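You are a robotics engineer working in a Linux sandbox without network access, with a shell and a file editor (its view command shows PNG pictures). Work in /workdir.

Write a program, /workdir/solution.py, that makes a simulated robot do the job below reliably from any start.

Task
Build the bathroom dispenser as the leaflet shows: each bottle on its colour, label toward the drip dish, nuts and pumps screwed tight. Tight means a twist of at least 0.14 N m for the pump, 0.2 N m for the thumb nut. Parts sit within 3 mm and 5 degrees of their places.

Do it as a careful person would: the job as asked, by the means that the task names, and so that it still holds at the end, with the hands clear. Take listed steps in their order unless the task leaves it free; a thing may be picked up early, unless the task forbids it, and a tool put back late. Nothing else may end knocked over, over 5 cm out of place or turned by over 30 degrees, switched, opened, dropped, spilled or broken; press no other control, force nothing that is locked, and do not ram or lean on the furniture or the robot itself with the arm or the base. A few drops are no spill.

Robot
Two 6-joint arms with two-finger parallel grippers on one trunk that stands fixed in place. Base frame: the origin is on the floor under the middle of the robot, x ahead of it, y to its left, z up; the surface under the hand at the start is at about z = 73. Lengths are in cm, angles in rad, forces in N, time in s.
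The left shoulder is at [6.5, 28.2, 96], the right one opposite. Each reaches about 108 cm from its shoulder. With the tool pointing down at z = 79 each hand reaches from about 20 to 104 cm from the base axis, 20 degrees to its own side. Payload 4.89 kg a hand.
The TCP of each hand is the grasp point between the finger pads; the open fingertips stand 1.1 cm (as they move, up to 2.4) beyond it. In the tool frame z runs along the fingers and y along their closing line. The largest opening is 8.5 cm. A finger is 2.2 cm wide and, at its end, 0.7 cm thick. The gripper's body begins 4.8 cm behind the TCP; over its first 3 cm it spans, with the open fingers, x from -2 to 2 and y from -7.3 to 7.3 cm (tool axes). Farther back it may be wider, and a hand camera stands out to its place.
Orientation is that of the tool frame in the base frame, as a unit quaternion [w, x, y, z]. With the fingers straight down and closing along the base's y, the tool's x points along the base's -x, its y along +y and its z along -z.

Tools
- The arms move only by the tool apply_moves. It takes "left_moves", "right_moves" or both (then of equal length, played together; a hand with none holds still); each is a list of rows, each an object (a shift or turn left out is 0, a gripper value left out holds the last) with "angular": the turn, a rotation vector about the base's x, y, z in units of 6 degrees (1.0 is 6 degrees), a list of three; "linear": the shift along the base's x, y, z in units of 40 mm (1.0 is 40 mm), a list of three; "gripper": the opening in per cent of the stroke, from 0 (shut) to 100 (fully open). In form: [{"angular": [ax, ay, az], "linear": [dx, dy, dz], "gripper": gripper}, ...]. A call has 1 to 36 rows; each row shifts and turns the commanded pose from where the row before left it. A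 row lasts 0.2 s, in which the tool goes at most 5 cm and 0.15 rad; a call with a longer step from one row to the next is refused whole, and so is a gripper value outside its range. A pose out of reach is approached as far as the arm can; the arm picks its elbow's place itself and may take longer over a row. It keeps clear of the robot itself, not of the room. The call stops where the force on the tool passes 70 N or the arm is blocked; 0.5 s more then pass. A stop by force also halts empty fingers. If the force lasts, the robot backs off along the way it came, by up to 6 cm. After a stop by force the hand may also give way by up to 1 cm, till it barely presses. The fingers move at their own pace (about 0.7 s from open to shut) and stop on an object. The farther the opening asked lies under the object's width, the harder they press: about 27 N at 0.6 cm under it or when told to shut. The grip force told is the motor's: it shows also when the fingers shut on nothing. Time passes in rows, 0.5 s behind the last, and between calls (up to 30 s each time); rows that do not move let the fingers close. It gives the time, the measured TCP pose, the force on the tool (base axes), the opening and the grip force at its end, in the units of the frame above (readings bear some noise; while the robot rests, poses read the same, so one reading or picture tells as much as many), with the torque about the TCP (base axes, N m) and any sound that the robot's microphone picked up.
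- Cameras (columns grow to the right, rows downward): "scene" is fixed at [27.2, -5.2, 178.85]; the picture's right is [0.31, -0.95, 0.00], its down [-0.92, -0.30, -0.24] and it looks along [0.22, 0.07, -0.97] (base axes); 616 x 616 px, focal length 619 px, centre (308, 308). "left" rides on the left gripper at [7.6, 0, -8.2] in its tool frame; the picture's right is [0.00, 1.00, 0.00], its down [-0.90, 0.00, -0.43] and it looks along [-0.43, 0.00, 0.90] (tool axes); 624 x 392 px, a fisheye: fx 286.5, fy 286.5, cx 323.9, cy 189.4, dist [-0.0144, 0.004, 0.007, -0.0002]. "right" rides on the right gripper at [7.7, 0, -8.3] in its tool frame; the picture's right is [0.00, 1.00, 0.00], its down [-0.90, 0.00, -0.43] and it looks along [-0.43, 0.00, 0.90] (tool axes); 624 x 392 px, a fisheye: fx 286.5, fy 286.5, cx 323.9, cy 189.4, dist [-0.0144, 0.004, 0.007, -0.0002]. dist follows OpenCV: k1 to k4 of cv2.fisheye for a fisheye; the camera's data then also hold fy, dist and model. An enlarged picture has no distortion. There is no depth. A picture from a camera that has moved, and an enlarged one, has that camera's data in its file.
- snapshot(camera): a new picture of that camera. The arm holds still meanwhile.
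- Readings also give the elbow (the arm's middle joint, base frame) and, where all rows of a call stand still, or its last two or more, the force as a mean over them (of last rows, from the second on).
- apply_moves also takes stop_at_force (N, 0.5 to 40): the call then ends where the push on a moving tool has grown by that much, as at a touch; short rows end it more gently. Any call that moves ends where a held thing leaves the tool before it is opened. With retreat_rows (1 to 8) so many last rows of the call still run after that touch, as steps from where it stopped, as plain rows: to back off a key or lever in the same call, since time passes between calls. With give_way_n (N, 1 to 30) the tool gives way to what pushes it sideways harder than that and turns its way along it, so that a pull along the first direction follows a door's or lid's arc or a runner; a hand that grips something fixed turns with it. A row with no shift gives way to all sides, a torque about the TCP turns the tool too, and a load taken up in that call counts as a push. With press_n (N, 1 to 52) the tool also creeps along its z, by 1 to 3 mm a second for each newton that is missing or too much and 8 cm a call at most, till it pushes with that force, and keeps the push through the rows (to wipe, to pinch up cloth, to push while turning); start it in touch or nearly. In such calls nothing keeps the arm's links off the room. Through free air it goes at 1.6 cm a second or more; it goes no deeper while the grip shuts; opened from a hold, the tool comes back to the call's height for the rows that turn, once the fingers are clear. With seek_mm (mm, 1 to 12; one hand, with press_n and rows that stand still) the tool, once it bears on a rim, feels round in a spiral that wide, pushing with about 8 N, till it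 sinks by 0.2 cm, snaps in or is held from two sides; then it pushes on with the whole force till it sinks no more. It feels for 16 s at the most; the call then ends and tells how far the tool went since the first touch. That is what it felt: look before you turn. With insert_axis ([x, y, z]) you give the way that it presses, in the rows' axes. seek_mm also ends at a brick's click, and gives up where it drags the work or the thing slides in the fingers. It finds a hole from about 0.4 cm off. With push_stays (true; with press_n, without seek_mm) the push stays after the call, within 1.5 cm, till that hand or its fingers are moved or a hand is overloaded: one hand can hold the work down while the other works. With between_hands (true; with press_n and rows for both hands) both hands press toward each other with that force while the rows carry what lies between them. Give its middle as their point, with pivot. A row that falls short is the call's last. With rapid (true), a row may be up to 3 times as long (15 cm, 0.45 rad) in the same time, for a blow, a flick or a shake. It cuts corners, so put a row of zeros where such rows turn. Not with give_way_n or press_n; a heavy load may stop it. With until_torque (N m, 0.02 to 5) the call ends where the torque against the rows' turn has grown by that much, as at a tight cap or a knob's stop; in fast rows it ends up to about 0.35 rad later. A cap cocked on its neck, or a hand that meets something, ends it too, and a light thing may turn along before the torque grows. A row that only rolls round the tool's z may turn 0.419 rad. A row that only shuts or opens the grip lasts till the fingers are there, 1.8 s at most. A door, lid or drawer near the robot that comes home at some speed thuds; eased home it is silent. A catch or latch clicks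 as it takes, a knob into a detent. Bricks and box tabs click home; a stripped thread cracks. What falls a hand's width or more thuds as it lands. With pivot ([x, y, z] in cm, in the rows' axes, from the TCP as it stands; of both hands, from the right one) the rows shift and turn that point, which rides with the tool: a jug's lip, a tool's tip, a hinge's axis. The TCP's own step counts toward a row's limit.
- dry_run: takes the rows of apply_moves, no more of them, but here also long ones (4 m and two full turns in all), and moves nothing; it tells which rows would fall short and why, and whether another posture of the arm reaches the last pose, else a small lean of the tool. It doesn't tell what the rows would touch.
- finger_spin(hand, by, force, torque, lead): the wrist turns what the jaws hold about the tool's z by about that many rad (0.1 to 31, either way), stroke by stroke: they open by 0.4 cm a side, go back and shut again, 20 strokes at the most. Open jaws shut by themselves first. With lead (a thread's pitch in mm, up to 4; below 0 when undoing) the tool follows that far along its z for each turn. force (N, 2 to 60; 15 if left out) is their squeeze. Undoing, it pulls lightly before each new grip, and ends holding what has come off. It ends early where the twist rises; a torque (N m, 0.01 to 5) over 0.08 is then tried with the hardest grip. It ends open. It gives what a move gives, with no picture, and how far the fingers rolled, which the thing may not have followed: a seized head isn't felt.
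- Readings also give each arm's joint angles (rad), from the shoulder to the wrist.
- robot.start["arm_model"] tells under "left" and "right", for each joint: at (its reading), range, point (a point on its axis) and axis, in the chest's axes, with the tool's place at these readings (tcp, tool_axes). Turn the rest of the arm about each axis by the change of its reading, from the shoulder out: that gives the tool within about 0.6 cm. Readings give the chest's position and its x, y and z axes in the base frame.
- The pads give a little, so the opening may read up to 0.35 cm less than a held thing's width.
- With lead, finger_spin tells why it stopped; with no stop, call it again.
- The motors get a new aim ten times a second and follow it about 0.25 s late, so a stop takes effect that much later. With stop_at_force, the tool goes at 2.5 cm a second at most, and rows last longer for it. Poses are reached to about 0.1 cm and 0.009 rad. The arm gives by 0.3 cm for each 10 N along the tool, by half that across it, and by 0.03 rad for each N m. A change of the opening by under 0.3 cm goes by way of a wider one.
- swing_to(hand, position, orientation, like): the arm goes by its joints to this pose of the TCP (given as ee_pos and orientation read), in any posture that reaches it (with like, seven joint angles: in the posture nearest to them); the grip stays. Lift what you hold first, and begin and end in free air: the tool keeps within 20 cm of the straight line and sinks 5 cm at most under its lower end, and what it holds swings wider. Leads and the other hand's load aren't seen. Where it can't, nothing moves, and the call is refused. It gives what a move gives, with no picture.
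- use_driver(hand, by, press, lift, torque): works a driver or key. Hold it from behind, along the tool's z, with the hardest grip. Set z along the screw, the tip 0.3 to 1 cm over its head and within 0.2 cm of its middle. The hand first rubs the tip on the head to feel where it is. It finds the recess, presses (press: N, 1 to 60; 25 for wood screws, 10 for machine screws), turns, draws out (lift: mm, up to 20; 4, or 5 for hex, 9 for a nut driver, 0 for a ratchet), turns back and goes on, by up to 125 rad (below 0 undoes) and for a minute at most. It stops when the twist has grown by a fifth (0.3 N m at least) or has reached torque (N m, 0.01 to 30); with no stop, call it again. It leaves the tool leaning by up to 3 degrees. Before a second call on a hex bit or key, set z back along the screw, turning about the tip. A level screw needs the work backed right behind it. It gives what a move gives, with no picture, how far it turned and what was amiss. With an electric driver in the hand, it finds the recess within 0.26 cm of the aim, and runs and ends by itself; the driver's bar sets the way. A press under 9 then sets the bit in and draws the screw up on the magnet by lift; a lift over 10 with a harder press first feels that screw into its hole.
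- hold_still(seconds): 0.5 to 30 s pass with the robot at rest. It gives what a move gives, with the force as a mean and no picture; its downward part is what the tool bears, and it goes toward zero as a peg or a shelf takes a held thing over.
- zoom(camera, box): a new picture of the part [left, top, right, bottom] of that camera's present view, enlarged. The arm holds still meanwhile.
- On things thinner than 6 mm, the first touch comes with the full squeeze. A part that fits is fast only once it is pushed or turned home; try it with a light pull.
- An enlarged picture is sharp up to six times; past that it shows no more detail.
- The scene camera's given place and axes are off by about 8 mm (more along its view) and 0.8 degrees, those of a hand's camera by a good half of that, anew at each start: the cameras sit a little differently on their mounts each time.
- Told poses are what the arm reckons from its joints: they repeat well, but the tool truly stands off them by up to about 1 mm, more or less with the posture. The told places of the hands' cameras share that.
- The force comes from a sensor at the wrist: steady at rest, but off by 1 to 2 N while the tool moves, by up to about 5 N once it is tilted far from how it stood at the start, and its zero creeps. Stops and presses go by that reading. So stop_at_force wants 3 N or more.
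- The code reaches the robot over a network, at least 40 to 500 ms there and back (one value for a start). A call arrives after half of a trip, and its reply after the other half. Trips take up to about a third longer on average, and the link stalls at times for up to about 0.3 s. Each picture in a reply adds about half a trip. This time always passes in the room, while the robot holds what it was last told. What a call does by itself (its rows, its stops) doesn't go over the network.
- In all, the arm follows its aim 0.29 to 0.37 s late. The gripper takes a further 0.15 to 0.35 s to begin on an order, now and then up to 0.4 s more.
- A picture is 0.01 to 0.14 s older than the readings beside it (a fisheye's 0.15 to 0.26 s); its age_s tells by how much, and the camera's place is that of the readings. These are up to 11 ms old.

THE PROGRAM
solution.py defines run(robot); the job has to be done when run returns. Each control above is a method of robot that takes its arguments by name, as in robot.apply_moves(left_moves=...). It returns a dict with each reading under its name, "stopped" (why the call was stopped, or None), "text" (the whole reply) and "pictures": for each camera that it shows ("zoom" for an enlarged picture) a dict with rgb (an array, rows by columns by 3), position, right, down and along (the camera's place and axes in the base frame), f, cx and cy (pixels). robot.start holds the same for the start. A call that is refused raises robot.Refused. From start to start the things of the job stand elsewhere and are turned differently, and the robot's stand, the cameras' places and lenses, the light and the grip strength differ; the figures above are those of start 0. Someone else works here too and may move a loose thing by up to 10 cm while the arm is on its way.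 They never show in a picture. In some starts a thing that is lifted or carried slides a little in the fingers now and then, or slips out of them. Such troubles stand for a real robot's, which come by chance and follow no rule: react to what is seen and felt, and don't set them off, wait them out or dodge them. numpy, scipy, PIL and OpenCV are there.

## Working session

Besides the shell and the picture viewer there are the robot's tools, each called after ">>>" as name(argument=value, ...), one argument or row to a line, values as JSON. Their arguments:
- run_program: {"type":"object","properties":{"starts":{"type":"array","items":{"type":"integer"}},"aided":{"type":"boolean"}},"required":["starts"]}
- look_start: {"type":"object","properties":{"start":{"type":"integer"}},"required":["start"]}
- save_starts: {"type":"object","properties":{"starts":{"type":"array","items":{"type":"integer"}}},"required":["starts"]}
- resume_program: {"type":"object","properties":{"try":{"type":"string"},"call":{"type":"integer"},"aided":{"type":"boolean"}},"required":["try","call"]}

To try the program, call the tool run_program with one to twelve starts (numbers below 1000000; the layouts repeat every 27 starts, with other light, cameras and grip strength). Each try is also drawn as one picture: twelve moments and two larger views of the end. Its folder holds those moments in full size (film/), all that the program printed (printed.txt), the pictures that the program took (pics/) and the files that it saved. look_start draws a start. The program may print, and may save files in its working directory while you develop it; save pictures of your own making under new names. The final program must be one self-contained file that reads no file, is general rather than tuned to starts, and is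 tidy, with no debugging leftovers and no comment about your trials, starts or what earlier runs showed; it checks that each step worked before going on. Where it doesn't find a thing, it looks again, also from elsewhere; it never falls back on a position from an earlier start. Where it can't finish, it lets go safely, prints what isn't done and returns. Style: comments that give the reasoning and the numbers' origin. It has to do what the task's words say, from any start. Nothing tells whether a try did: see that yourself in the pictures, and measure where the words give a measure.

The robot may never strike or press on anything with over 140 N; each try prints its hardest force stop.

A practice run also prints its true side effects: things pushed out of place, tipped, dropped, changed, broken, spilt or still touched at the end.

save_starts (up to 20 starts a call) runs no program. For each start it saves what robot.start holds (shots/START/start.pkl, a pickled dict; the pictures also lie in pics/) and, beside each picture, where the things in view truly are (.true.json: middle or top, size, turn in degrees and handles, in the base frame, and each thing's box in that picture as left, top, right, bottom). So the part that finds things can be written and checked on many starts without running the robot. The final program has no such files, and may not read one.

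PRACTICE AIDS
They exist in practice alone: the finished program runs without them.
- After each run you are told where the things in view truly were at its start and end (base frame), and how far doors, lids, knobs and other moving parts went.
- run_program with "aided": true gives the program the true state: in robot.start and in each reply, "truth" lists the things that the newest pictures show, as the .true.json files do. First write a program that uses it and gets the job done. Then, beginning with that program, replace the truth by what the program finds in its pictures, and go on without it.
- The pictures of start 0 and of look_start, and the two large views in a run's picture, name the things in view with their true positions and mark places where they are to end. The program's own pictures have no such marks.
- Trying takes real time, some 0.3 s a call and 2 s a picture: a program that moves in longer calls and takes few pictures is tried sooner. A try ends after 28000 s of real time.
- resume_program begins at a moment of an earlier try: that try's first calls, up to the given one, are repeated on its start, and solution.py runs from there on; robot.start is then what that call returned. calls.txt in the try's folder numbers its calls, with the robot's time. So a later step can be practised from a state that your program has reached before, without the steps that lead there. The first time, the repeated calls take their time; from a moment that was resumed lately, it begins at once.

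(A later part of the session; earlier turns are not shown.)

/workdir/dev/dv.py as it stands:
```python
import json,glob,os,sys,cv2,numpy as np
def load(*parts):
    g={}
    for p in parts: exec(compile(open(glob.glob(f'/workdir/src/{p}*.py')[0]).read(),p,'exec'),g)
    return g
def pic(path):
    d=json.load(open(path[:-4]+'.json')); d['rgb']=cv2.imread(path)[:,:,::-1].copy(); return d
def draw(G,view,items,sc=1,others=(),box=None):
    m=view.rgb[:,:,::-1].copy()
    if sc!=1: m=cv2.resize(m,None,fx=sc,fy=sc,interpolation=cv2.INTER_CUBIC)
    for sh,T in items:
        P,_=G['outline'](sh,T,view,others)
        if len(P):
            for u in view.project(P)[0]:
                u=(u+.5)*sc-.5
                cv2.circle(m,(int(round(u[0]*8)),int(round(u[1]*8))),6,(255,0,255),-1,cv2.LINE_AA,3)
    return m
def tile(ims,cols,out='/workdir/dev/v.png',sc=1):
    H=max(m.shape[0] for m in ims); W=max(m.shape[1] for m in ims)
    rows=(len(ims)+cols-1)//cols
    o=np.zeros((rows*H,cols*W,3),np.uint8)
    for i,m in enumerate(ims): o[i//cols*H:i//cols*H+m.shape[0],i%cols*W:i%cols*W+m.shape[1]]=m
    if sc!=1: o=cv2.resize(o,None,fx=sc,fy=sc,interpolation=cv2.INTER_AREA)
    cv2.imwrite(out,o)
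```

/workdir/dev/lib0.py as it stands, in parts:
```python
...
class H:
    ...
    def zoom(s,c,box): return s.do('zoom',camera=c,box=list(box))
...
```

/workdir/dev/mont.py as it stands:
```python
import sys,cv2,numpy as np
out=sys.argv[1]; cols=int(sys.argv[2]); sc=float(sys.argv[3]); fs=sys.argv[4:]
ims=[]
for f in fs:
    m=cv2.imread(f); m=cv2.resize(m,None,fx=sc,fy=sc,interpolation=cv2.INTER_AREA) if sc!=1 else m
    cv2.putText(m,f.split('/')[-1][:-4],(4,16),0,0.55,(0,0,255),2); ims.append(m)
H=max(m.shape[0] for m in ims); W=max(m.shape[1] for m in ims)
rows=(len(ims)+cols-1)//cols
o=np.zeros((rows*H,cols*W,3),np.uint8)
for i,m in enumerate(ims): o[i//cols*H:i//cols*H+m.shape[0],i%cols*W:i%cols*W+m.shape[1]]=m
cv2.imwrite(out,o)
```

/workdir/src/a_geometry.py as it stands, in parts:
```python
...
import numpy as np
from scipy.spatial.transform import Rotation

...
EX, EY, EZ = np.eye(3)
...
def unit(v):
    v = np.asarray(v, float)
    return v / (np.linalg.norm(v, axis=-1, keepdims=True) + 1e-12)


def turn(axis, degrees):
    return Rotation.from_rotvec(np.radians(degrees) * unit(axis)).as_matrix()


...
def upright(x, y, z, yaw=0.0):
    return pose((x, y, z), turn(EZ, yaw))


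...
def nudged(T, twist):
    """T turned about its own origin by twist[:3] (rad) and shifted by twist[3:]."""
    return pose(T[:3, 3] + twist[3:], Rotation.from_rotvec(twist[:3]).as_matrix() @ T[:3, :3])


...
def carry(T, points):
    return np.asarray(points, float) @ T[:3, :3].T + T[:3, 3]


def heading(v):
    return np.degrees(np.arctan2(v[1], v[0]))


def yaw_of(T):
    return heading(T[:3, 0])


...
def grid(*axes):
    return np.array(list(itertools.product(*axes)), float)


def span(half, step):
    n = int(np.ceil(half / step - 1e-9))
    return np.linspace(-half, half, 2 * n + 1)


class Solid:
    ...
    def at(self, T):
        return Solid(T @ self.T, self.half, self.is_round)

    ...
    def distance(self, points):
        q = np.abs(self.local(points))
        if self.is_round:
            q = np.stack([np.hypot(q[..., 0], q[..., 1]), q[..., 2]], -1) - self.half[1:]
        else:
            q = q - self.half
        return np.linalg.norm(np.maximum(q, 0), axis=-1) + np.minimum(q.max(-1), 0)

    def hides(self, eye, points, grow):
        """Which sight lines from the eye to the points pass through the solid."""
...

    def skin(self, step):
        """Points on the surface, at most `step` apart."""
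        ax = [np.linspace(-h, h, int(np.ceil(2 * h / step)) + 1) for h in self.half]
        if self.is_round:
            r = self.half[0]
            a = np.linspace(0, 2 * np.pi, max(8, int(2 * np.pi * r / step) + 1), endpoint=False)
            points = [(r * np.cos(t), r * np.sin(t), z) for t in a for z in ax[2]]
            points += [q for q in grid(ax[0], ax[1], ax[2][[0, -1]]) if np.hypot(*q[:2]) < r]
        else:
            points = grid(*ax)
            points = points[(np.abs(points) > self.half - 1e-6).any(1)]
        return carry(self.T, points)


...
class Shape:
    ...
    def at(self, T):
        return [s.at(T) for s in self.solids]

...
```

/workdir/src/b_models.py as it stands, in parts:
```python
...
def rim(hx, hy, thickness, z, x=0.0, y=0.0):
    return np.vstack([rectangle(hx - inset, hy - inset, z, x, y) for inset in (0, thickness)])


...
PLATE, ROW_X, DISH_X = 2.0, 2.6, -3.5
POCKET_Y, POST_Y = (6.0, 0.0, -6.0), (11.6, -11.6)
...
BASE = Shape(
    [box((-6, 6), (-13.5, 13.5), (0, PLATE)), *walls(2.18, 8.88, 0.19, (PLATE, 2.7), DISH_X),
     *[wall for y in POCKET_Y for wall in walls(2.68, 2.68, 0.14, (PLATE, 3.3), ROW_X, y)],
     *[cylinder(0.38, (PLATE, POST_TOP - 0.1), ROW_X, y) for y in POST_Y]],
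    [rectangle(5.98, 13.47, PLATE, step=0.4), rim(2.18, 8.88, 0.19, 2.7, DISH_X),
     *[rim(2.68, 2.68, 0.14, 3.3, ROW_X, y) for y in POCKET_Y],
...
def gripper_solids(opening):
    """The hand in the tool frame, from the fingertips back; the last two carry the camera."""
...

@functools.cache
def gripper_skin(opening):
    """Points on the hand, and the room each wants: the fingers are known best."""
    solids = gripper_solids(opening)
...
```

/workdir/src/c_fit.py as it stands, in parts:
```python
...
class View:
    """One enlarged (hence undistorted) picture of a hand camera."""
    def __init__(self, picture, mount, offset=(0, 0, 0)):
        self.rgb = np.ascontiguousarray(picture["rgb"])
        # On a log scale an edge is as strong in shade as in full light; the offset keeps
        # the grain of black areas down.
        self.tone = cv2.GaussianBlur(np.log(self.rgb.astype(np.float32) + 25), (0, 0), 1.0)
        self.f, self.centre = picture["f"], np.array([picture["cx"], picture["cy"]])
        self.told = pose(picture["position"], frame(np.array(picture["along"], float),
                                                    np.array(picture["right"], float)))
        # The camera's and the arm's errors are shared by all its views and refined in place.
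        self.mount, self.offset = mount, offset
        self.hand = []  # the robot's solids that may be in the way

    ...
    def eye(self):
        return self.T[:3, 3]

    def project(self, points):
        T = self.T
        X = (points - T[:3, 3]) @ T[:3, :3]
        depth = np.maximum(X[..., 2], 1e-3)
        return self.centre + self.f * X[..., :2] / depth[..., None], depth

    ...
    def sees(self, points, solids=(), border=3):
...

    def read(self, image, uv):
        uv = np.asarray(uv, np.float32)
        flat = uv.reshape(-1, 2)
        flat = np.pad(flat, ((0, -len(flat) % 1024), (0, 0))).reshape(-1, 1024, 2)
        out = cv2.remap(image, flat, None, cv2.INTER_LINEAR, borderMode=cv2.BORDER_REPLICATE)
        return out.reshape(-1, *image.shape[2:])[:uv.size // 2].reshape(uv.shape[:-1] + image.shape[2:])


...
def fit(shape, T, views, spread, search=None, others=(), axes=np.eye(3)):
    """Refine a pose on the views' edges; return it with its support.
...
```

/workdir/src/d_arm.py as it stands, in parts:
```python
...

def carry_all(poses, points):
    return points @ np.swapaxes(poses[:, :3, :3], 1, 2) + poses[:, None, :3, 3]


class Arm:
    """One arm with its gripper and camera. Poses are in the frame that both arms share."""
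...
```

>>> run_program(
  starts=[0,1,8],
  aided=true,
)

```text
start 0: the program ran to its end; ended at 79 s after 48 calls; force stops 0; side effects: none; picture: runs/015_start0/film.png
truly, at the start (base frame, cm): shampoo bottle middle [54.9, 32.6, 79.4], turned -21.0 degrees; conditioner bottle middle [68.4, 6.9, 79.4], turned 16.0 degrees; shower gel bottle middle [43.1, 34.4, 79.4], turned -117.0 degrees; teak sleeve middle [60.0, -14.5, 79.0], turned 90.0 degrees; teak sleeve middle [66.9, -14.5, 79.0], turned 90.0 degrees; drip dish middle [53.1, 25.1, 73.9], turned 178.0 degrees; lock bar middle [42.0, 6.0, 74.6], turned -90.0 degrees; thumb nut middle [41.3, -15.5, 74.0], turned -67.0 degrees; thumb nut middle [57.6, -19.7, 74.0], turned 17.0 degrees; pump middle [68.8, -21.5, 74.4], turned 16.0 degrees; pump middle [72.5, -23.2, 75.1], turned 113.0 degrees; pump middle [67.9, -5.8, 75.1], turned -148.0 degrees; flask handle middle [53.5, 53.8, 78.8], turned -90.0 degrees; block battery middle [58.5, -41.5, 73.9], turned -90.0 degrees; fuse middle [67.5, -41.5, 74.1], turned -90.0 degrees; dispenser base middle [56.0, 6.0, 80.2], turned -90.0 degrees
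truly, at the end (base frame, cm): shampoo bottle middle [54.9, 32.6, 79.4], turned -21.0 degrees; conditioner bottle middle [68.4, 6.9, 79.4], turned 16.0 degrees; shower gel bottle middle [43.1, 34.4, 79.4], turned -117.0 degrees; teak sleeve middle [60.0, -14.5, 79.0], turned 90.0 degrees; teak sleeve middle [66.9, -14.5, 79.0], turned 90.0 degrees; drip dish middle [53.1, 25.1, 73.9], turned 178.0 degrees; lock bar middle [42.0, 6.0, 74.6], turned -90.0 degrees; thumb nut middle [41.3, -15.5, 74.0], turned -67.0 degrees; thumb nut middle [57.6, -19.7, 74.0], turned 17.0 degrees; pump middle [68.8, -21.5, 74.4], turned 16.0 degrees; pump middle [72.5, -23.2, 75.1], turned 113.0 degrees; pump middle [67.9, -5.8, 75.1], turned -148.0 degrees; flask handle middle [53.5, 53.8, 78.8], turned -90.0 degrees; steel lid middle [43.0, 54.5, 75.3], turned -90.0 degrees; block battery middle [58.5, -41.5, 73.9], turned -90.0 degrees; fuse middle [67.5, -41.5, 74.1], turned -90.0 degrees
42.50437463943852 39.199022800188324 13.404304 10.000928000000002 24.206819433163478 [ 5.99 42.01 96.  ] 2.2597332430953805 [ -2.29183118   0.91673247   0.         103.87724826 104.79398073
  90.01166962  -2.29183118]
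roll 104.26757325264249 [ -32.  -19.    0.  115.   88.   57. -104.] [[ -5.8  34.6 136.2]
 [ 27.2  55.3 131.9]
 [ 34.3  43.9 131.9]
 [ 42.7  49.2 130.6]
 [ 44.3  45.  123.9]] [ -5.4   34.   136.19]
roll -81.7805178641844 [-13. -19.   0. 118. 104.  56. -82.] [[ -7.6 -38.8 136.1]
 [ 30.  -47.7 129.8]
 [ 33.2 -34.7 129.8]
 [ 42.8 -37.  130.6]
 [ 44.4 -32.8 124. ]] [ -7.41 -38.12 136.13]
clock 78.6 real 101.44367742538452 Wed Dec 23 12:24:16 2026

start 1: the program ran to its end; ended at 84 s after 48 calls; force stops 0; side effects: none; picture: runs/015_start1/film.png
truly, at the start (base frame, cm): shampoo bottle middle [76.1, 28.7, 79.4], turned 21.0 degrees; conditioner bottle middle [60.1, 23.4, 79.4], turned 3.0 degrees; shower gel bottle middle [48.9, 21.2, 79.4], turned -37.0 degrees; teak sleeve middle [65.0, -19.5, 79.0], turned 90.0 degrees; teak sleeve middle [72.0, -19.5, 79.0], turned 90.0 degrees; drip dish middle [76.6, 5.4, 73.9], turned -94.0 degrees; lock bar middle [47.0, 1.0, 74.6], turned -90.0 degrees; thumb nut middle [44.0, -32.4, 74.0], turned -75.0 degrees; thumb nut middle [39.2, 10.4, 74.0], turned 63.0 degrees; pump middle [70.2, -44.1, 79.2], turned 92.0 degrees; pump middle [80.5, -7.9, 75.2], turned -158.0 degrees; pump middle [79.4, -27.3, 74.4], turned -169.0 degrees; block battery middle [63.5, -46.5, 73.9], turned -90.0 degrees; fuse middle [72.9, -44.7, 74.1], turned -96.0 degrees; teak surround middle [68.5, -58.8, 74.3], turned 0.0 degrees; dispenser base middle [61.0, 1.0, 80.2], turned -90.0 degrees
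truly, at the end (base frame, cm): shampoo bottle middle [76.1, 28.7, 79.4], turned 21.0 degrees; conditioner bottle middle [60.1, 23.4, 79.4], turned 3.0 degrees; shower gel bottle middle [48.9, 21.2, 79.4], turned -37.0 degrees; teak sleeve middle [65.0, -19.5, 79.0], turned 90.0 degrees; teak sleeve middle [72.0, -19.5, 79.0], turned 90.0 degrees; drip dish middle [76.6, 5.4, 73.9], turned -94.0 degrees; lock bar middle [47.0, 1.0, 74.6], turned -90.0 degrees; thumb nut middle [44.0, -32.4, 74.0], turned -75.0 degrees; thumb nut middle [39.2, 10.4, 74.0], turned 63.0 degrees; pump middle [70.2, -44.1, 79.2], turned 92.0 degrees; pump middle [80.5, -7.9, 75.2], turned -158.0 degrees; pump middle [79.4, -27.3, 74.4], turned -169.0 degrees; flask handle middle [58.5, 48.8, 78.8], turned -90.0 degrees; steel lid middle [48.0, 49.5, 75.3], turned -90.0 degrees; block battery middle [63.5, -46.5, 73.9], turned -90.0 degrees; fuse middle [72.9, -44.7, 74.1], turned -96.0 degrees
42.50144164226454 39.19173096849754 13.396558000000002 10.002822000000002 24.206807830829508 [ 5.98 42.   96.01] -17.026439371525775 [ 17.01684652   8.88084582   0.          93.90778262 102.78862845
  90.01166962  17.01684652]
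roll 91.75616695934832 [-21. -12.   0. 112.  99.  56. -92.] [[ -2.2  38.8 137.6]
 [ 33.6  52.9 130.6]
 [ 38.6  40.4 130.6]
 [ 47.9  44.1 130.5]
 [ 49.4  39.9 123.9]] [ -1.99  38.09 137.61]
roll -88.27992734496539 [-19. -12.   0. 112. 101.  56. -88.] [[ -2.3 -39.2 137.6]
 [ 34.2 -51.6 130.4]
 [ 38.5 -38.9 130.4]
 [ 48.  -42.1 130.6]
 [ 49.5 -37.9 123.9]] [ -2.09 -38.52 137.59]
clock 83.9 real 105.02938914299011 Wed Dec 23 12:24:17 2026

start 8: the program ran to its end; ended at 80 s after 46 calls; force stops 0; side effects: none; picture: runs/015_start8/film.png
truly, at the start (base frame, cm): shampoo bottle middle [83.6, 25.2, 79.4], turned -19.0 degrees; conditioner bottle middle [69.0, 38.6, 79.4], turned 71.0 degrees; shower gel bottle middle [62.0, 30.1, 79.4], turned -19.0 degrees; teak sleeve middle [75.0, -9.5, 79.0], turned 90.0 degrees; teak sleeve middle [82.0, -9.5, 79.0], turned 90.0 degrees; drip dish middle [90.9, 43.4, 73.9], turned -138.0 degrees; lock bar middle [57.0, 11.0, 74.6], turned -90.0 degrees; thumb nut middle [96.9, -15.1, 74.0], turned 53.0 degrees; thumb nut middle [90.6, -17.3, 74.0], turned 87.0 degrees; pump middle [78.1, -23.9, 74.4], turned -88.0 degrees; pump middle [84.5, 5.0, 75.1], turned 74.0 degrees; pump middle [68.6, -16.0, 80.2], turned 156.0 degrees; block battery middle [73.5, -36.5, 73.9], turned -90.0 degrees; fuse middle [82.5, -36.5, 74.1], turned -90.0 degrees; teak surround middle [78.5, -48.8, 74.3], turned 0.0 degrees; dispenser base middle [71.0, 11.0, 80.2], turned -90.0 degrees
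truly, at the end (base frame, cm): shampoo bottle middle [83.6, 25.2, 79.4], turned -19.0 degrees; conditioner bottle middle [69.0, 38.6, 79.4], turned 71.0 degrees; shower gel bottle middle [62.0, 30.1, 79.4], turned -19.0 degrees; teak sleeve middle [75.0, -9.5, 79.0], turned 90.0 degrees; teak sleeve middle [82.0, -9.5, 79.0], turned 90.0 degrees; drip dish middle [90.9, 43.4, 73.9], turned -138.0 degrees; lock bar middle [57.0, 11.0, 74.6], turned -90.0 degrees; thumb nut middle [96.9, -15.1, 74.0], turned 53.0 degrees; thumb nut middle [90.6, -17.3, 74.0], turned 87.0 degrees; pump middle [78.1, -23.9, 74.4], turned -88.0 degrees; pump middle [84.5, 5.0, 75.1], turned 74.0 degrees; pump middle [68.6, -16.0, 80.2], turned 156.0 degrees; flask handle middle [68.5, 58.8, 78.8], turned -90.0 degrees; steel lid middle [58.0, 59.5, 75.3], turned -90.0 degrees; block battery middle [73.5, -36.5, 73.9], turned -90.0 degrees; fuse middle [82.5, -36.5, 74.1], turned -90.0 degrees
42.49962714031171 39.19587391477744 13.398017000000001 10.003208 24.202218796502702 [ 6.   42.02 95.99] 1.8167203456186318 [ -1.77616916  -2.97938053   0.         107.20040347 104.10643138
  90.01166962  -1.77616916]
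roll 99.50060682437858 [ -28.    4.    0.   96.   95.   56. -100.] [[  8.7  43.4 138.4]
 [ 42.8  61.4 131.5]
 [ 49.1  49.5 131.5]
 [ 57.9  54.2 130.5]
 [ 59.4  49.9 123.9]] [  9.    42.78 138.39]
cal right 0 88 the right arm has no clear way (array([False]), array([24.35061927]))
roll -70.58273363907314 [ -4.   4.   0. 100. 115.  57. -71.] [[  9.2 -42.2 138.4]
 [ 47.1 -44.9 128.6]
 [ 48.  -31.5 128.6]
 [ 57.8 -32.2 130.5]
 [ 59.4 -28.  123.9]] [  9.29 -41.49 138.39]
clock 79.8 real 99.3993911743164 Wed Dec 23 12:24:16 2026
```

```bash
cd /workdir; python3 dev/mont.py dev/v.png 6 0.5 runs/015_start1/pics/*zoom.png; cat runs/015_start1/calls.txt | head -8
```

```text
1 1.2 s apply_moves
2 2.5 s apply_moves
3 4.5 s apply_moves
4 4.7 s zoom
5 8.3 s apply_moves
6 11.1 s apply_moves
7 11.3 s zoom
8 14.8 s apply_moves
```

View /workdir/dev/v.png

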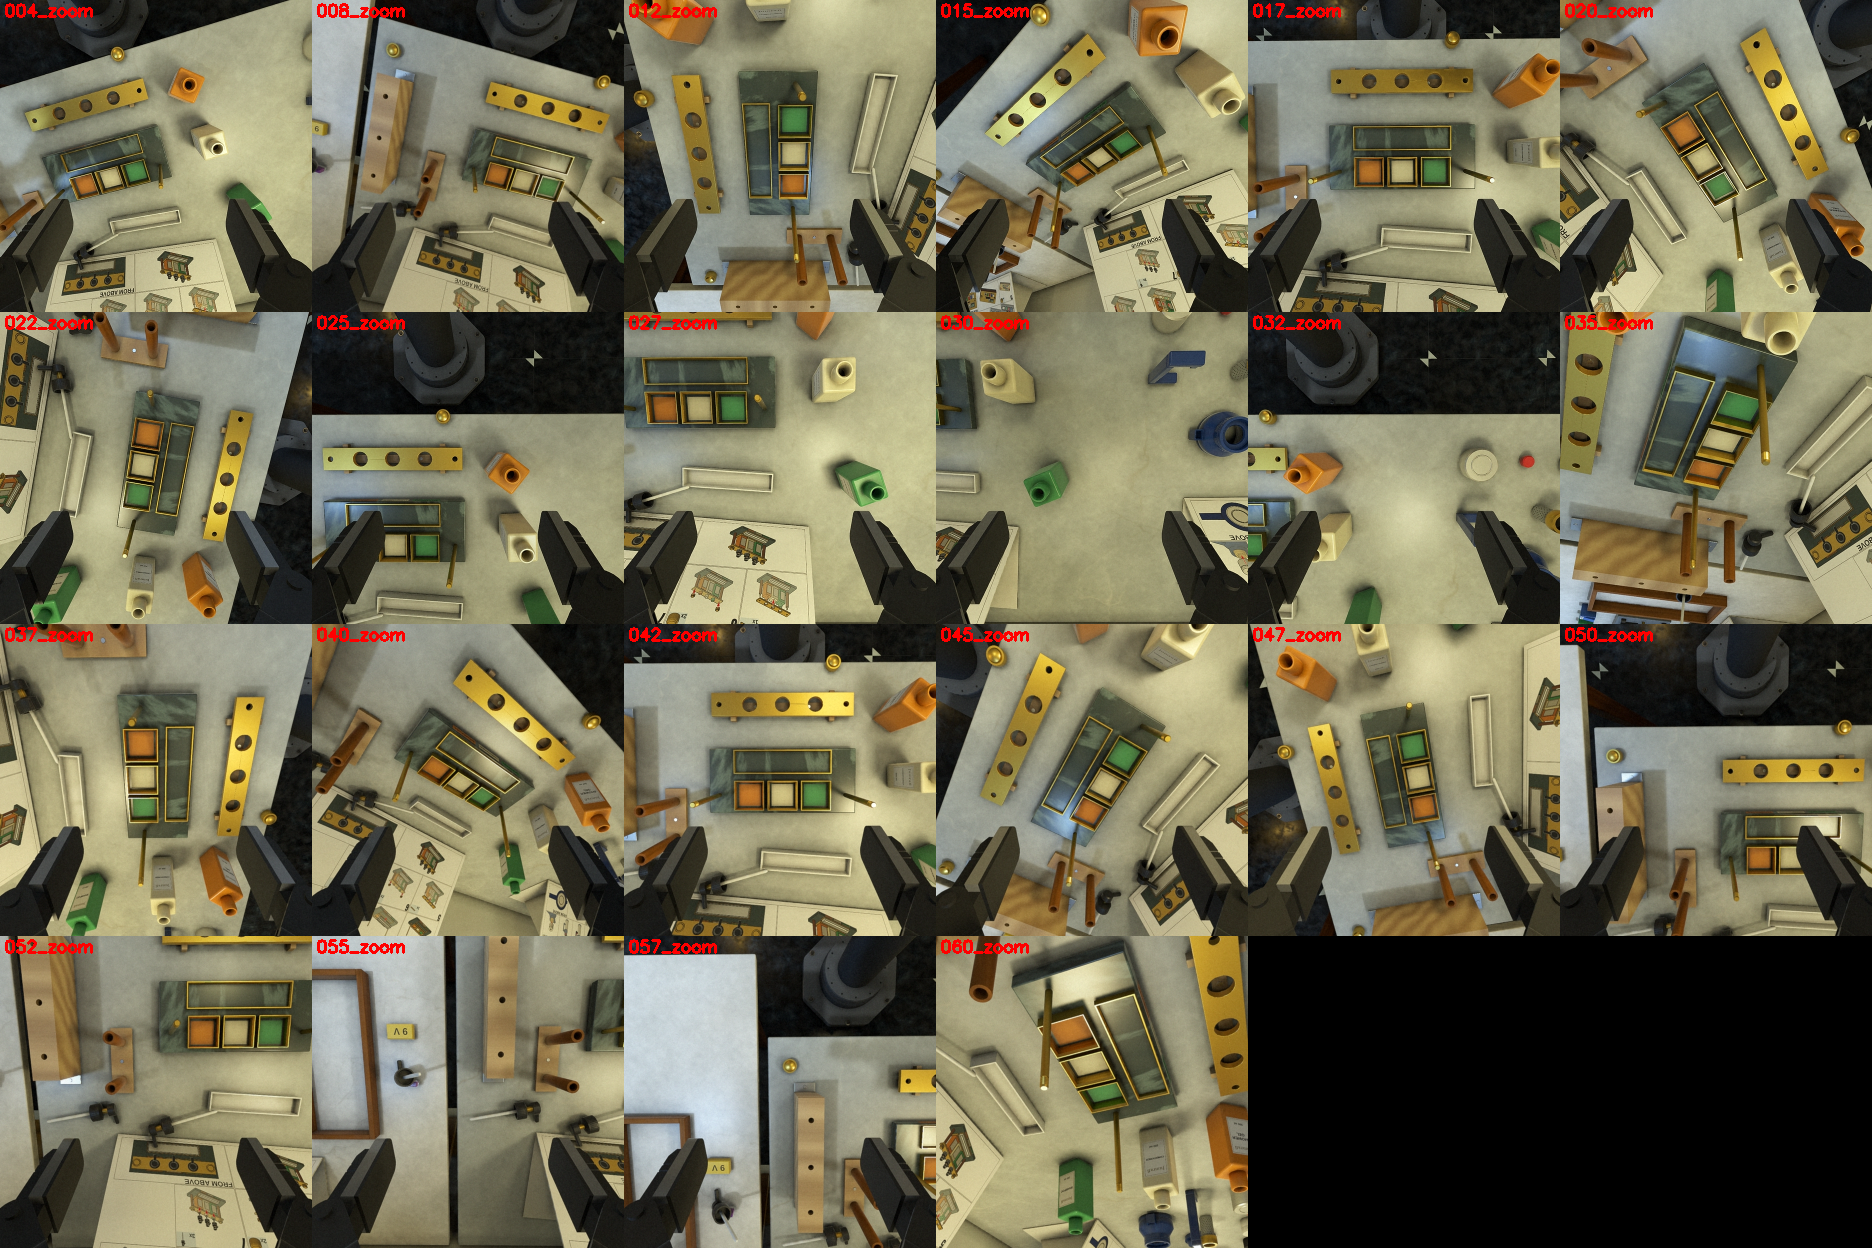

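```bash
cd /workdir; python3 - <<'E'
p='/workdir/src/a_geometry.py'; s=open(p).read()
s=s.replace("from scipy.spatial.transform import Rotation","from scipy.optimize import least_squares\nfrom scipy.spatial.transform import Rotation")
s=s.replace('''def heading(v):''','''def carry_all(poses, points):
    return points @ np.swapaxes(poses[:, :3, :3], 1, 2) + poses[:, None, :3, 3]


def heading(v):''')
s=s.replace('''    def skin(self, step):
        return np.vstack([s.skin(step) for s in self.solids])''','''    @functools.cache
    def skin(self, step):
        return np.vstack([s.skin(step) for s in self.solids])''')
open(p,'w').write(s)
p='/workdir/src/d_arm.py'; s=open(p).read()
s=s.replace('''def carry_all(poses, points):
    return points @ np.swapaxes(poses[:, :3, :3], 1, 2) + poses[:, None, :3, 3]


''','')
open(p,'w').write(s)
p='/workdir/src/c_fit.py'; s=open(p).read()
s=s.replace('''    def read(self, image, uv):''','''    @functools.cached_property
    def free(self):
        """1 where the robot's own hands do not fill the picture."""
        mask = np.ones(self.rgb.shape[:2], np.float32)
        for solid in self.hand:
            uv, depth = self.project(solid.skin(2.0))
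            if (depth > 1).any():
                hull = cv2.convexHull(np.clip(uv[depth > 1], -5000, 5000).astype(np.int32))
                cv2.fillConvexPoly(mask, hull, 0)
        return cv2.erode(mask, np.ones((9, 9)))

    @functools.cached_property
    def gradient(self):
        """Direction (rad) and strength (0 to 1) of the edge at each pixel."""
        gx, gy = (cv2.Sobel(self.tone, cv2.CV_32F, *d) / 8 for d in ((1, 0), (0, 1)))
        a, b = (gx * gx - gy * gy).sum(2), (2 * gx * gy).sum(2)
        square = np.hypot(a, b)
        # Only the crest of an edge counts, or strong edges would be wider than faint ones.
        crest = square / (cv2.dilate(square, np.ones((3, 3))) + 1e-9)
        return np.arctan2(b, a) / 2, crest * square / (square + 0.025 ** 2) * self.free

    def read(self, image, uv):''')
s=s.replace("borderMode=cv2.BORDER_REPLICATE)\n        return out","borderMode=border)\n        return out").replace("def read(self, image, uv):","def read(self, image, uv, border=cv2.BORDER_REPLICATE):")
open(p,'w').write(s)
E
cat > src/e_find.py <<'E'


# ----------------------------------------------------------------------------
# Finding things
# ----------------------------------------------------------------------------
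class Overhead:
    """Several views laid over each other on level planes: what truly lies at a plane's
    height falls together there, and all else smears out."""

    CELL = 0.2

    def __init__(self, views, low, high):
        self.views, self.low = views, np.array(low[:2], float)
        self.size = np.ceil((np.array(high[:2]) - self.low) / self.CELL).astype(int)
        self.fields = [self.level_edges(view) for view in views]
        self.layers = {}

    @staticmethod
    def level_edges(view):
        """Each edge as twice the heading that it would have if it were level."""
        angle, strength = view.gradient
        v, u = np.indices(angle.shape, np.float32)
        c, s = np.cos(angle), np.sin(angle)
        normal = np.dstack([c, s, -(c * (u - view.centre[0]) + s * (v - view.centre[1])) / view.f])
        nx, ny = np.moveaxis(normal @ view.T[:2, :3].T, 2, 0)
        field = np.dstack([ny * ny - nx * nx, -2 * nx * ny]) * (strength / (nx * nx + ny * ny + 1e-9))[..., None]
        return cv2.GaussianBlur(field.astype(np.float32), (0, 0), 1.5)

    def merge(self, images, z):
        """The mean of one image for each view on the plane at height z."""
        total, count = 0, 0.5  # the half counts against what one view alone claims
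        for view, image in zip(self.views, images):
            K = np.array([[view.f, 0, view.centre[0]], [0, view.f, view.centre[1]], [0, 0, 1]])
            H = K @ view.T[:3, :3].T @ np.c_[self.CELL * EX, self.CELL * EY, np.r_[self.low, z] - view.eye]
            warped = cv2.warpPerspective(np.dstack([image, view.free]), H, tuple(self.size),
                                         flags=cv2.INTER_LINEAR | cv2.WARP_INVERSE_MAP)
            total, count = total + warped[..., :-1], count + warped[..., -1:]
        return total / count

    def layer(self, z):
        if z not in self.layers:
            self.layers[z] = self.merge(self.fields, z)
        return self.layers[z]

    def peaks(self, score, apart, count):
        """The highest local maxima of a map, as (row, column)."""
        width = 2 * int(apart / self.CELL) + 1
        found = np.argwhere((score >= cv2.dilate(score, np.ones((width, width)))) & (score > 0.01))
        return found[np.argsort(-score[tuple(found.T)])[:count]]

    def place(self, peak):
        return self.low + self.CELL * peak[::-1]

    def candidates(self, shape, rest, yaws, count):
        """The likeliest poses of a shape that rests like `rest`, turned to a yaw within a range."""
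        P, tangent = carry(rest, shape.edges[:, :3]), shape.edges[:, 3:6] @ rest[:3, :3].T
        P = P + shape.edges[:, 6:] * unit(np.cross(tangent, EZ))
        keep = np.hypot(tangent[:, 0], tangent[:, 1]) > 0.4
        for solid in shape.at(rest):
            keep &= ~solid.hides(rest[:3, 3] + 1000 * EZ, P, 0.05) | (solid.distance(P + 0.3 * EZ) > 0.1)
        chosen = np.random.default_rng(0).permutation(np.flatnonzero(keep))[:90]
        P, twice = P[chosen], 2 * np.arctan2(tangent[chosen, 1], tangent[chosen, 0])
        radius = np.linalg.norm(P[:, :2], axis=1).max()
        pad = int(radius / self.CELL) + 2
        heights = np.round(P[:, 2] / 0.4) * 0.4
        layers = {z: cv2.split(cv2.copyMakeBorder(self.layer(z), *[pad] * 4, cv2.BORDER_CONSTANT))
                  for z in set(heights)}
        (w, h), best, best_yaw = self.size, np.zeros(self.size[::-1], np.float32), 0
        # In one step of yaw the farthest edge moves by 0.4 cm.
        for yaw in np.linspace(*yaws, int(np.radians(yaws[1] - yaws[0]) * radius / 0.4) + 1):
            cells = np.rint(P[:, :2] @ turn(EZ, yaw)[:2, :2].T / self.CELL).astype(int) + pad
            score = np.zeros((h, w), np.float32)
            for (i, j), z, a in zip(cells, heights, twice + 2 * np.radians(yaw)):
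                for channel, weight in zip(layers[z], (np.cos(a), np.sin(a))):
                    cv2.scaleAdd(channel[j:j + h, i:i + w], weight / len(P), score, score)
            best_yaw, best = np.where(score > best, yaw, best_yaw), np.maximum(score, best)
        return [upright(*self.place(peak), 0, best_yaw[tuple(peak)]) @ rest
                for peak in self.peaks(best, 1.0, count)]


def best_views(shape, T, views, others=(), count=6):
    """The views that show most of the shape, and largest."""
    points = carry(T, shape.edges[::max(1, len(shape.edges) // 24), :3])
    near = [s for s in others if s.distance(T[:3, 3]) < 25]
    worth = np.array([view.sees(points, near).mean() ** 2 * view.f / np.linalg.norm(view.eye - T[:3, 3])
                      for view in views])
    return [views[i] for i in np.argsort(-worth)[:count] if worth[i] > 0.15 * worth.max()]


def colour_at(points, views, solids=()):
    """The median colour of surface points, against the table's: log of red and of blue over
    green, and log brightness."""
    tones = []
    for view in views:
        seen = view.sees(points)
        for solid in solids:
            seen[seen] = ~solid.hides(view.eye, points[seen], -0.05)
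        if seen.any():
            tones.append(view.read(view.tone, view.project(points[seen])[0]) - view.grey)
    if not tones:
        return np.full(3, np.nan)
    r, g, b = np.vstack(tones).T
    return np.median([r - g, b - g, (r + g + b) / 3], axis=1)


def colour_of(shape, T, views, others=()):
    return colour_at(carry(T, shape.skin(0.6)), views, [*shape.at(T), *others])


def label_evidence(T, views, others):
    """For the four sides of a bottle, from -x on round z: how much print each shows (nan if unseen)."""
    patch = np.array([(-2.32, y, z) for z in np.arange(2.2, 8.9, 0.1) for y in np.arange(-1.7, 1.71, 0.1)])
    evidence = np.full(4, np.nan)
    for side in range(4):
        face = T @ upright(0, 0, 0, 90 * side)
        points, marks = carry(face, patch), []
        for view in views:
            sight = view.eye - points.mean(0)
            sharpness = -unit(sight) @ face[:3, 0] * view.f / np.linalg.norm(sight)
            # The print needs some 3 px per cm across the slant.
            if sharpness > 3 and view.sees(points[::23], others).mean() > 0.95:
                tone = view.read(view.tone, view.project(points)[0]).reshape(-1, 35, 3).mean(2)
                fine = cv2.GaussianBlur(tone, (0, 0), 1.0) - cv2.GaussianBlur(tone, (0, 0), 4.0)
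                marks.append((sharpness, np.abs(fine).mean()))
        if marks:
            evidence[side] = np.median([mark for _, mark in sorted(marks)[-3:]])
    return evidence


class PumpSearch:
    """Pumps come to rest in any attitude, so they are sought in space: first a black lump,
    then the direction in which a tube leaves it, then the spout."""

    TUBE = np.outer(np.linspace(-8.3, -1.0, 8), EZ)
    BODY = np.array([(0, 0, 0.5), (0, 0, 1.3), (0, 0, 3.5), (0, 0, 4.1)])
    SPOUT = np.array([(x, 0, 4.05) for x in (1.7, 2.3, 2.9)])

    def __init__(self, overhead, table):
        self.overhead, self.table, self.maps = overhead, table, {}
        self.random = np.random.default_rng(0)
        lumps = []
        for view in overhead.views:
            px = view.f / max(view.eye[2] - table, 15)  # pixels per cm, roughly
            tone = view.tone - view.grey
            # The black plastic is under 0.45 of the table's brightness in every channel.
            dark = np.clip((-0.55 - tone.max(2)) / 0.25, 0, 1).astype(np.float32) * view.free
            angle, strength = view.gradient
            lines = np.dstack([-np.cos(2 * angle), -np.sin(2 * angle)]) * strength[..., None]
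            # A tube is no darker than its ground.
            pale = np.clip((tone.min(2) + 0.6) / 0.3, 0, 1).astype(np.float32)
            self.maps[view] = np.dstack([
                cv2.GaussianBlur(dark, (0, 0), 0.25 * px),
                cv2.GaussianBlur(lines * cv2.dilate(pale, np.ones((5, 5)))[..., None], (0, 0), 0.25 * px),
                view.free])
            small, large = (cv2.GaussianBlur(dark, (0, 0), r * px) for r in (0.8, 2.5))
            lumps.append(np.maximum(small - large, 0) * view.free)
        heights = table + np.arange(1.0, 16, 1.0)
        stack = np.array([overhead.merge(lumps, z)[..., 0] for z in heights])
        self.seeds = [np.r_[overhead.place(peak), heights[stack[:, peak[0], peak[1]].argmax()]]
                      for peak in overhead.peaks(stack.max(0), 1.5, 30)]

    def rate(self, poses, views, black):
        points = carry_all(poses, np.vstack([self.TUBE, black]))
        n = len(self.TUBE)
        total, count = 0, 0.3
        for view in views:
            uv = view.project(points)[0]
            values = view.read(self.maps[view], uv, cv2.BORDER_CONSTANT)
            d = uv[:, n - 1] - uv[:, 0]
            twice = 2 * np.arctan2(d[:, 1], d[:, 0])[:, None]
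            tube = values[:, :n, 1] * np.cos(twice) + values[:, :n, 2] * np.sin(twice)
            total = total + np.c_[np.minimum(2.5 * tube, 1), values[:, n:, 0]]
            count = count + values[..., 3]
        mean = total / count
        sunk = np.maximum(self.table - points[:, 0, 2], 0)
        return mean[:, :n].mean(1) * mean[:, n:].mean(1) ** 2 - sunk

    def poses(self, middles, axes, along):
        """Poses whose axis passes through each middle, which lies `along` above the collar's rim."""
        z = unit(axes)
        x = unit(np.cross(z, (0.53, 0.71, 0.46)))
        poses = np.tile(np.eye(4), (len(z), 1, 1))
        poses[:, :3] = np.stack([x, np.cross(z, x), z, middles - along * z], 2)
        return poses

    def guess(self, seed, views):
        """The best pose near a lump, by a random search that closes in, and its rating."""
        n = 3000
        poses = self.poses(seed + self.random.normal(0, 0.3, (n, 3)), self.random.normal(size=(n, 3)),
                           self.random.uniform(0.5, 3.8, (n, 1)))
        for scatter in (0.5, 0.35, 0.2, 0.1):
            best = poses[np.argsort(-self.rate(poses, views, self.BODY))[:12]].repeat(40, 0)
            n = len(best)
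            poses = self.poses(best[:, :3, 3] + self.random.normal(0, scatter, (n, 3)),
                               best[:, :3, 2] + self.random.normal(0, scatter / 6, (n, 3)), 0)
        T = poses[self.rate(poses, views, self.BODY).argmax()]
        poses = np.array([T @ upright(0, 0, dz, spin) for dz, spin in grid(span(0.6, 0.2), range(0, 360, 10))])
        rating = self.rate(poses, views, np.vstack([self.BODY, self.SPOUT]))
        return poses[rating.argmax()], rating.max()
E
python3 - <<'E'
p='/workdir/src/c_fit.py'; s=open(p).read()
s=s.replace('''        self.hand = []  # the robot's''','''        # Most of a wide picture is the grey table, which tells the light's colour and strength.
        self.grey = np.median(self.tone[::4, ::4][self.tone[::4, ::4, 1] > np.log(85)], axis=0) if self.rgb.max() > 90 else np.zeros(3)
        self.hand = []  # the robot's''')
open(p,'w').write(s)
E
cat > dev/o1.py <<'E'
import sys,time,pickle; sys.path.insert(0,'/workdir/dev')
from dv import *
G=load('a_','b_','c_','d_','e_'); globals().update({k:v for k,v in G.items() if not k.startswith('__')})
def loadrun(d):
    log,truth,start=pickle.load(open(d+'/log.pkl','rb'))
    M={a:(np.eye(4),np.zeros(3)) for a in('left','right')}
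    V=[]
    for l,f in zip(log,sorted(glob.glob(d+'/pics/*zoom.png'))):
        v=View(pic(f),*M[l['arm']]); v.hand=[s.at(l['tool']) for s in gripper_solids(l['opening'])[:-2]]; v.tag=l['tag'];v.arm=l['arm']; V.append(v)
    return V,M,truth
def calibrate(base,views,M):
    marks=np.vstack([grid((-6,6),(-13.5,0,13.5),(PLATE,)),grid((ROW_X,),POST_Y,(9,))])
    prior=np.r_[5,5,2,.1,np.tile([.02]*3+[1]*3+[.07]*3,2)]
    def apply(x):
        for (m,o),e in zip(M.values(),x[4:].reshape(2,9)): m[:]=nudged(np.eye(4),e[:6]); o[:]=e[6:]
        return nudged(base,np.r_[0,0,x[3],x[:3]])
    x=np.zeros(22)
    for search in((0,0,0,1.6,1.6,1.6),(0,0,0,.4,.4,0),None):
        T=apply(x);seen=[]
        for v in views:
            Tv,s=fit(BASE,T,[v],(1,1,1,1,1,1),search)
            if s>.4: seen.append((v,v.project(carry(Tv,marks))[0],s))
        def res(x):
            P=carry(apply(x),marks)
            return np.concatenate([(v.project(P)[0]-uv).ravel() for v,uv,_ in seen]+[x/prior])
        r=least_squares(res,x,loss='soft_l1',x_scale=prior); x=r.x
        print(len(seen),np.round([s for *_,s in seen],2),'rms',np.sqrt((r.fun[:-22].reshape(len(seen),-1)**2).mean(1)).round(1))
    print(x.round(3))
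    return apply(x)
if __name__=='__main__':
  for d in sys.argv[1:]:
    V,M,truth=loadrun(d); t=time.time()
    for v in V[:2]:
        o=Overhead([v],(40,-30),(90,35))
        C=[fit(BASE,T,[v],(.01,.01,2,1,1,1),(0,0,1.5,.4,.4,1.5)) for T in o.candidates(BASE,upright(0,0,73),(-45,45),3)]
        print([(T[:3,3].round(1),round(yaw_of(T),1),round(s,2)) for T,s in C],time.time()-t)
    base=C[0][0]; base[2,3]=73
    base=calibrate(base,[v for v in V if v.tag=='cal'],M); print(base[:3,3],yaw_of(base),time.time()-t)
    pickle.dump((base,M),open(d+'/cal.pkl','wb'))
E
python3 dev/o1.py runs/015_start*
```

```text
[(array([55.7,  6.1, 71.7]), np.float64(0.3), np.float64(0.61)), (array([55.7, 11.5, 71.6]), np.float64(0.1), np.float64(0.41)), (array([55.7,  1.1, 71.2]), np.float64(-0.7), np.float64(0.45))] 1.5964913368225098
[(array([56.6,  5.5, 71.6]), np.float64(0.1), np.float64(0.64)), (array([56.4, -1.1, 73.3]), np.float64(-1.7), np.float64(0.4)), (array([56.6, 11.2, 72.1]), np.float64(0.1), np.float64(0.48))] 2.5315310955047607
10 [0.64 0.59 0.66 0.62 0.57 0.71 0.66 0.74 0.72 0.71] rms [0.3 0.3 0.2 0.7 1.5 0.4 1.  0.3 0.3 0.4]
10 [0.65 0.6  0.66 0.62 0.6  0.71 0.66 0.74 0.72 0.72] rms [0.2 0.3 0.2 0.2 0.5 0.3 0.7 0.3 0.3 0.3]
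10 [0.65 0.6  0.66 0.62 0.59 0.71 0.66 0.74 0.72 0.72] rms [0.2 0.3 0.2 0.2 0.2 0.3 0.6 0.3 0.3 0.3]
[-0.69   0.497 -0.087 -0.004 -0.013 -0.005  0.005  0.287 -0.046 -1.101
 -0.014 -0.081  0.008 -0.002  0.007  0.006  0.232 -0.382 -1.063  0.014
  0.081 -0.008]
[55.94965736  6.00390538 72.91258843] -0.11892354523024302 5.539219379425049
[(array([61.2,  0.9, 72.9]), np.float64(0.2), np.float64(0.69)), (array([61.1,  6.9, 73.1]), np.float64(0.2), np.float64(0.47)), (array([61.2, -4.1, 72.8]), np.float64(0.2), np.float64(0.5))] 1.2124416828155518
[(array([61. ,  1.2, 73. ]), np.float64(0.3), np.float64(0.62)), (array([60.8,  6.2, 73. ]), np.float64(1.5), np.float64(0.41)), (array([61. , -4.9, 72.9]), np.float64(0.3), np.float64(0.43))] 2.0636606216430664
10 [0.8  0.72 0.82 0.79 0.78 0.71 0.64 0.75 0.7  0.72] rms [0.1 0.1 0.1 0.1 0.1 0.2 0.4 0.2 0.1 0.2]
10 [0.8  0.72 0.82 0.79 0.78 0.71 0.64 0.75 0.7  0.72] rms [0.1 0.1 0.1 0.1 0.1 0.1 0.3 0.2 0.2 0.2]
10 [0.8  0.72 0.82 0.79 0.78 0.71 0.64 0.75 0.7  0.72] rms [0.1 0.1 0.1 0.1 0.1 0.1 0.3 0.2 0.2 0.2]
[ 0.038 -0.244 -0.01  -0.003  0.    -0.007  0.002  0.437 -0.138  0.003
  0.022 -0.019 -0.007 -0.007 -0.002  0.005 -0.187 -0.413  0.048 -0.022
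  0.019  0.007]
[61.00199598  0.98586891 72.99039772] 0.11387846346291326 4.801197052001953
[(array([71. , 11.1, 71.9]), np.float64(0.0), np.float64(0.65)), (array([70.5,  6.4, 72.1]), np.float64(-4.2), np.float64(0.38)), (array([70.9, 17. , 72. ]), np.float64(0.4), np.float64(0.42))] 1.0897870063781738
[(array([71.4, 11.2, 72.3]), np.float64(-1.2), np.float64(0.6)), (array([71.4, -0.9, 72.2]), np.float64(0.2), np.float64(0.36)), (array([71.3,  5. , 72.4]), np.float64(0.5), np.float64(0.41))] 1.7492966651916504
9 [0.73 0.66 0.72 0.71 0.7  0.57 0.61 0.57 0.59] rms [0.1 0.2 0.2 0.2 0.2 0.6 0.7 0.6 0.4]
9 [0.73 0.66 0.72 0.71 0.7  0.6  0.61 0.59 0.6 ] rms [0.1 0.2 0.2 0.1 0.2 0.2 0.7 0.4 0.3]
9 [0.73 0.66 0.72 0.71 0.7  0.6  0.61 0.59 0.6 ] rms [0.1 0.2 0.2 0.1 0.2 0.2 0.8 0.4 0.3]
[-0.366 -0.169  0.013  0.019 -0.008  0.006  0.001 -0.282 -0.106 -0.922
  0.01  -0.119 -0.01  -0.003 -0.003  0.    -0.113 -0.29  -0.695 -0.009
  0.119  0.01 ]
[71.04576163 11.00348905 73.01288818] -0.11979877106254287 4.147920608520508
```

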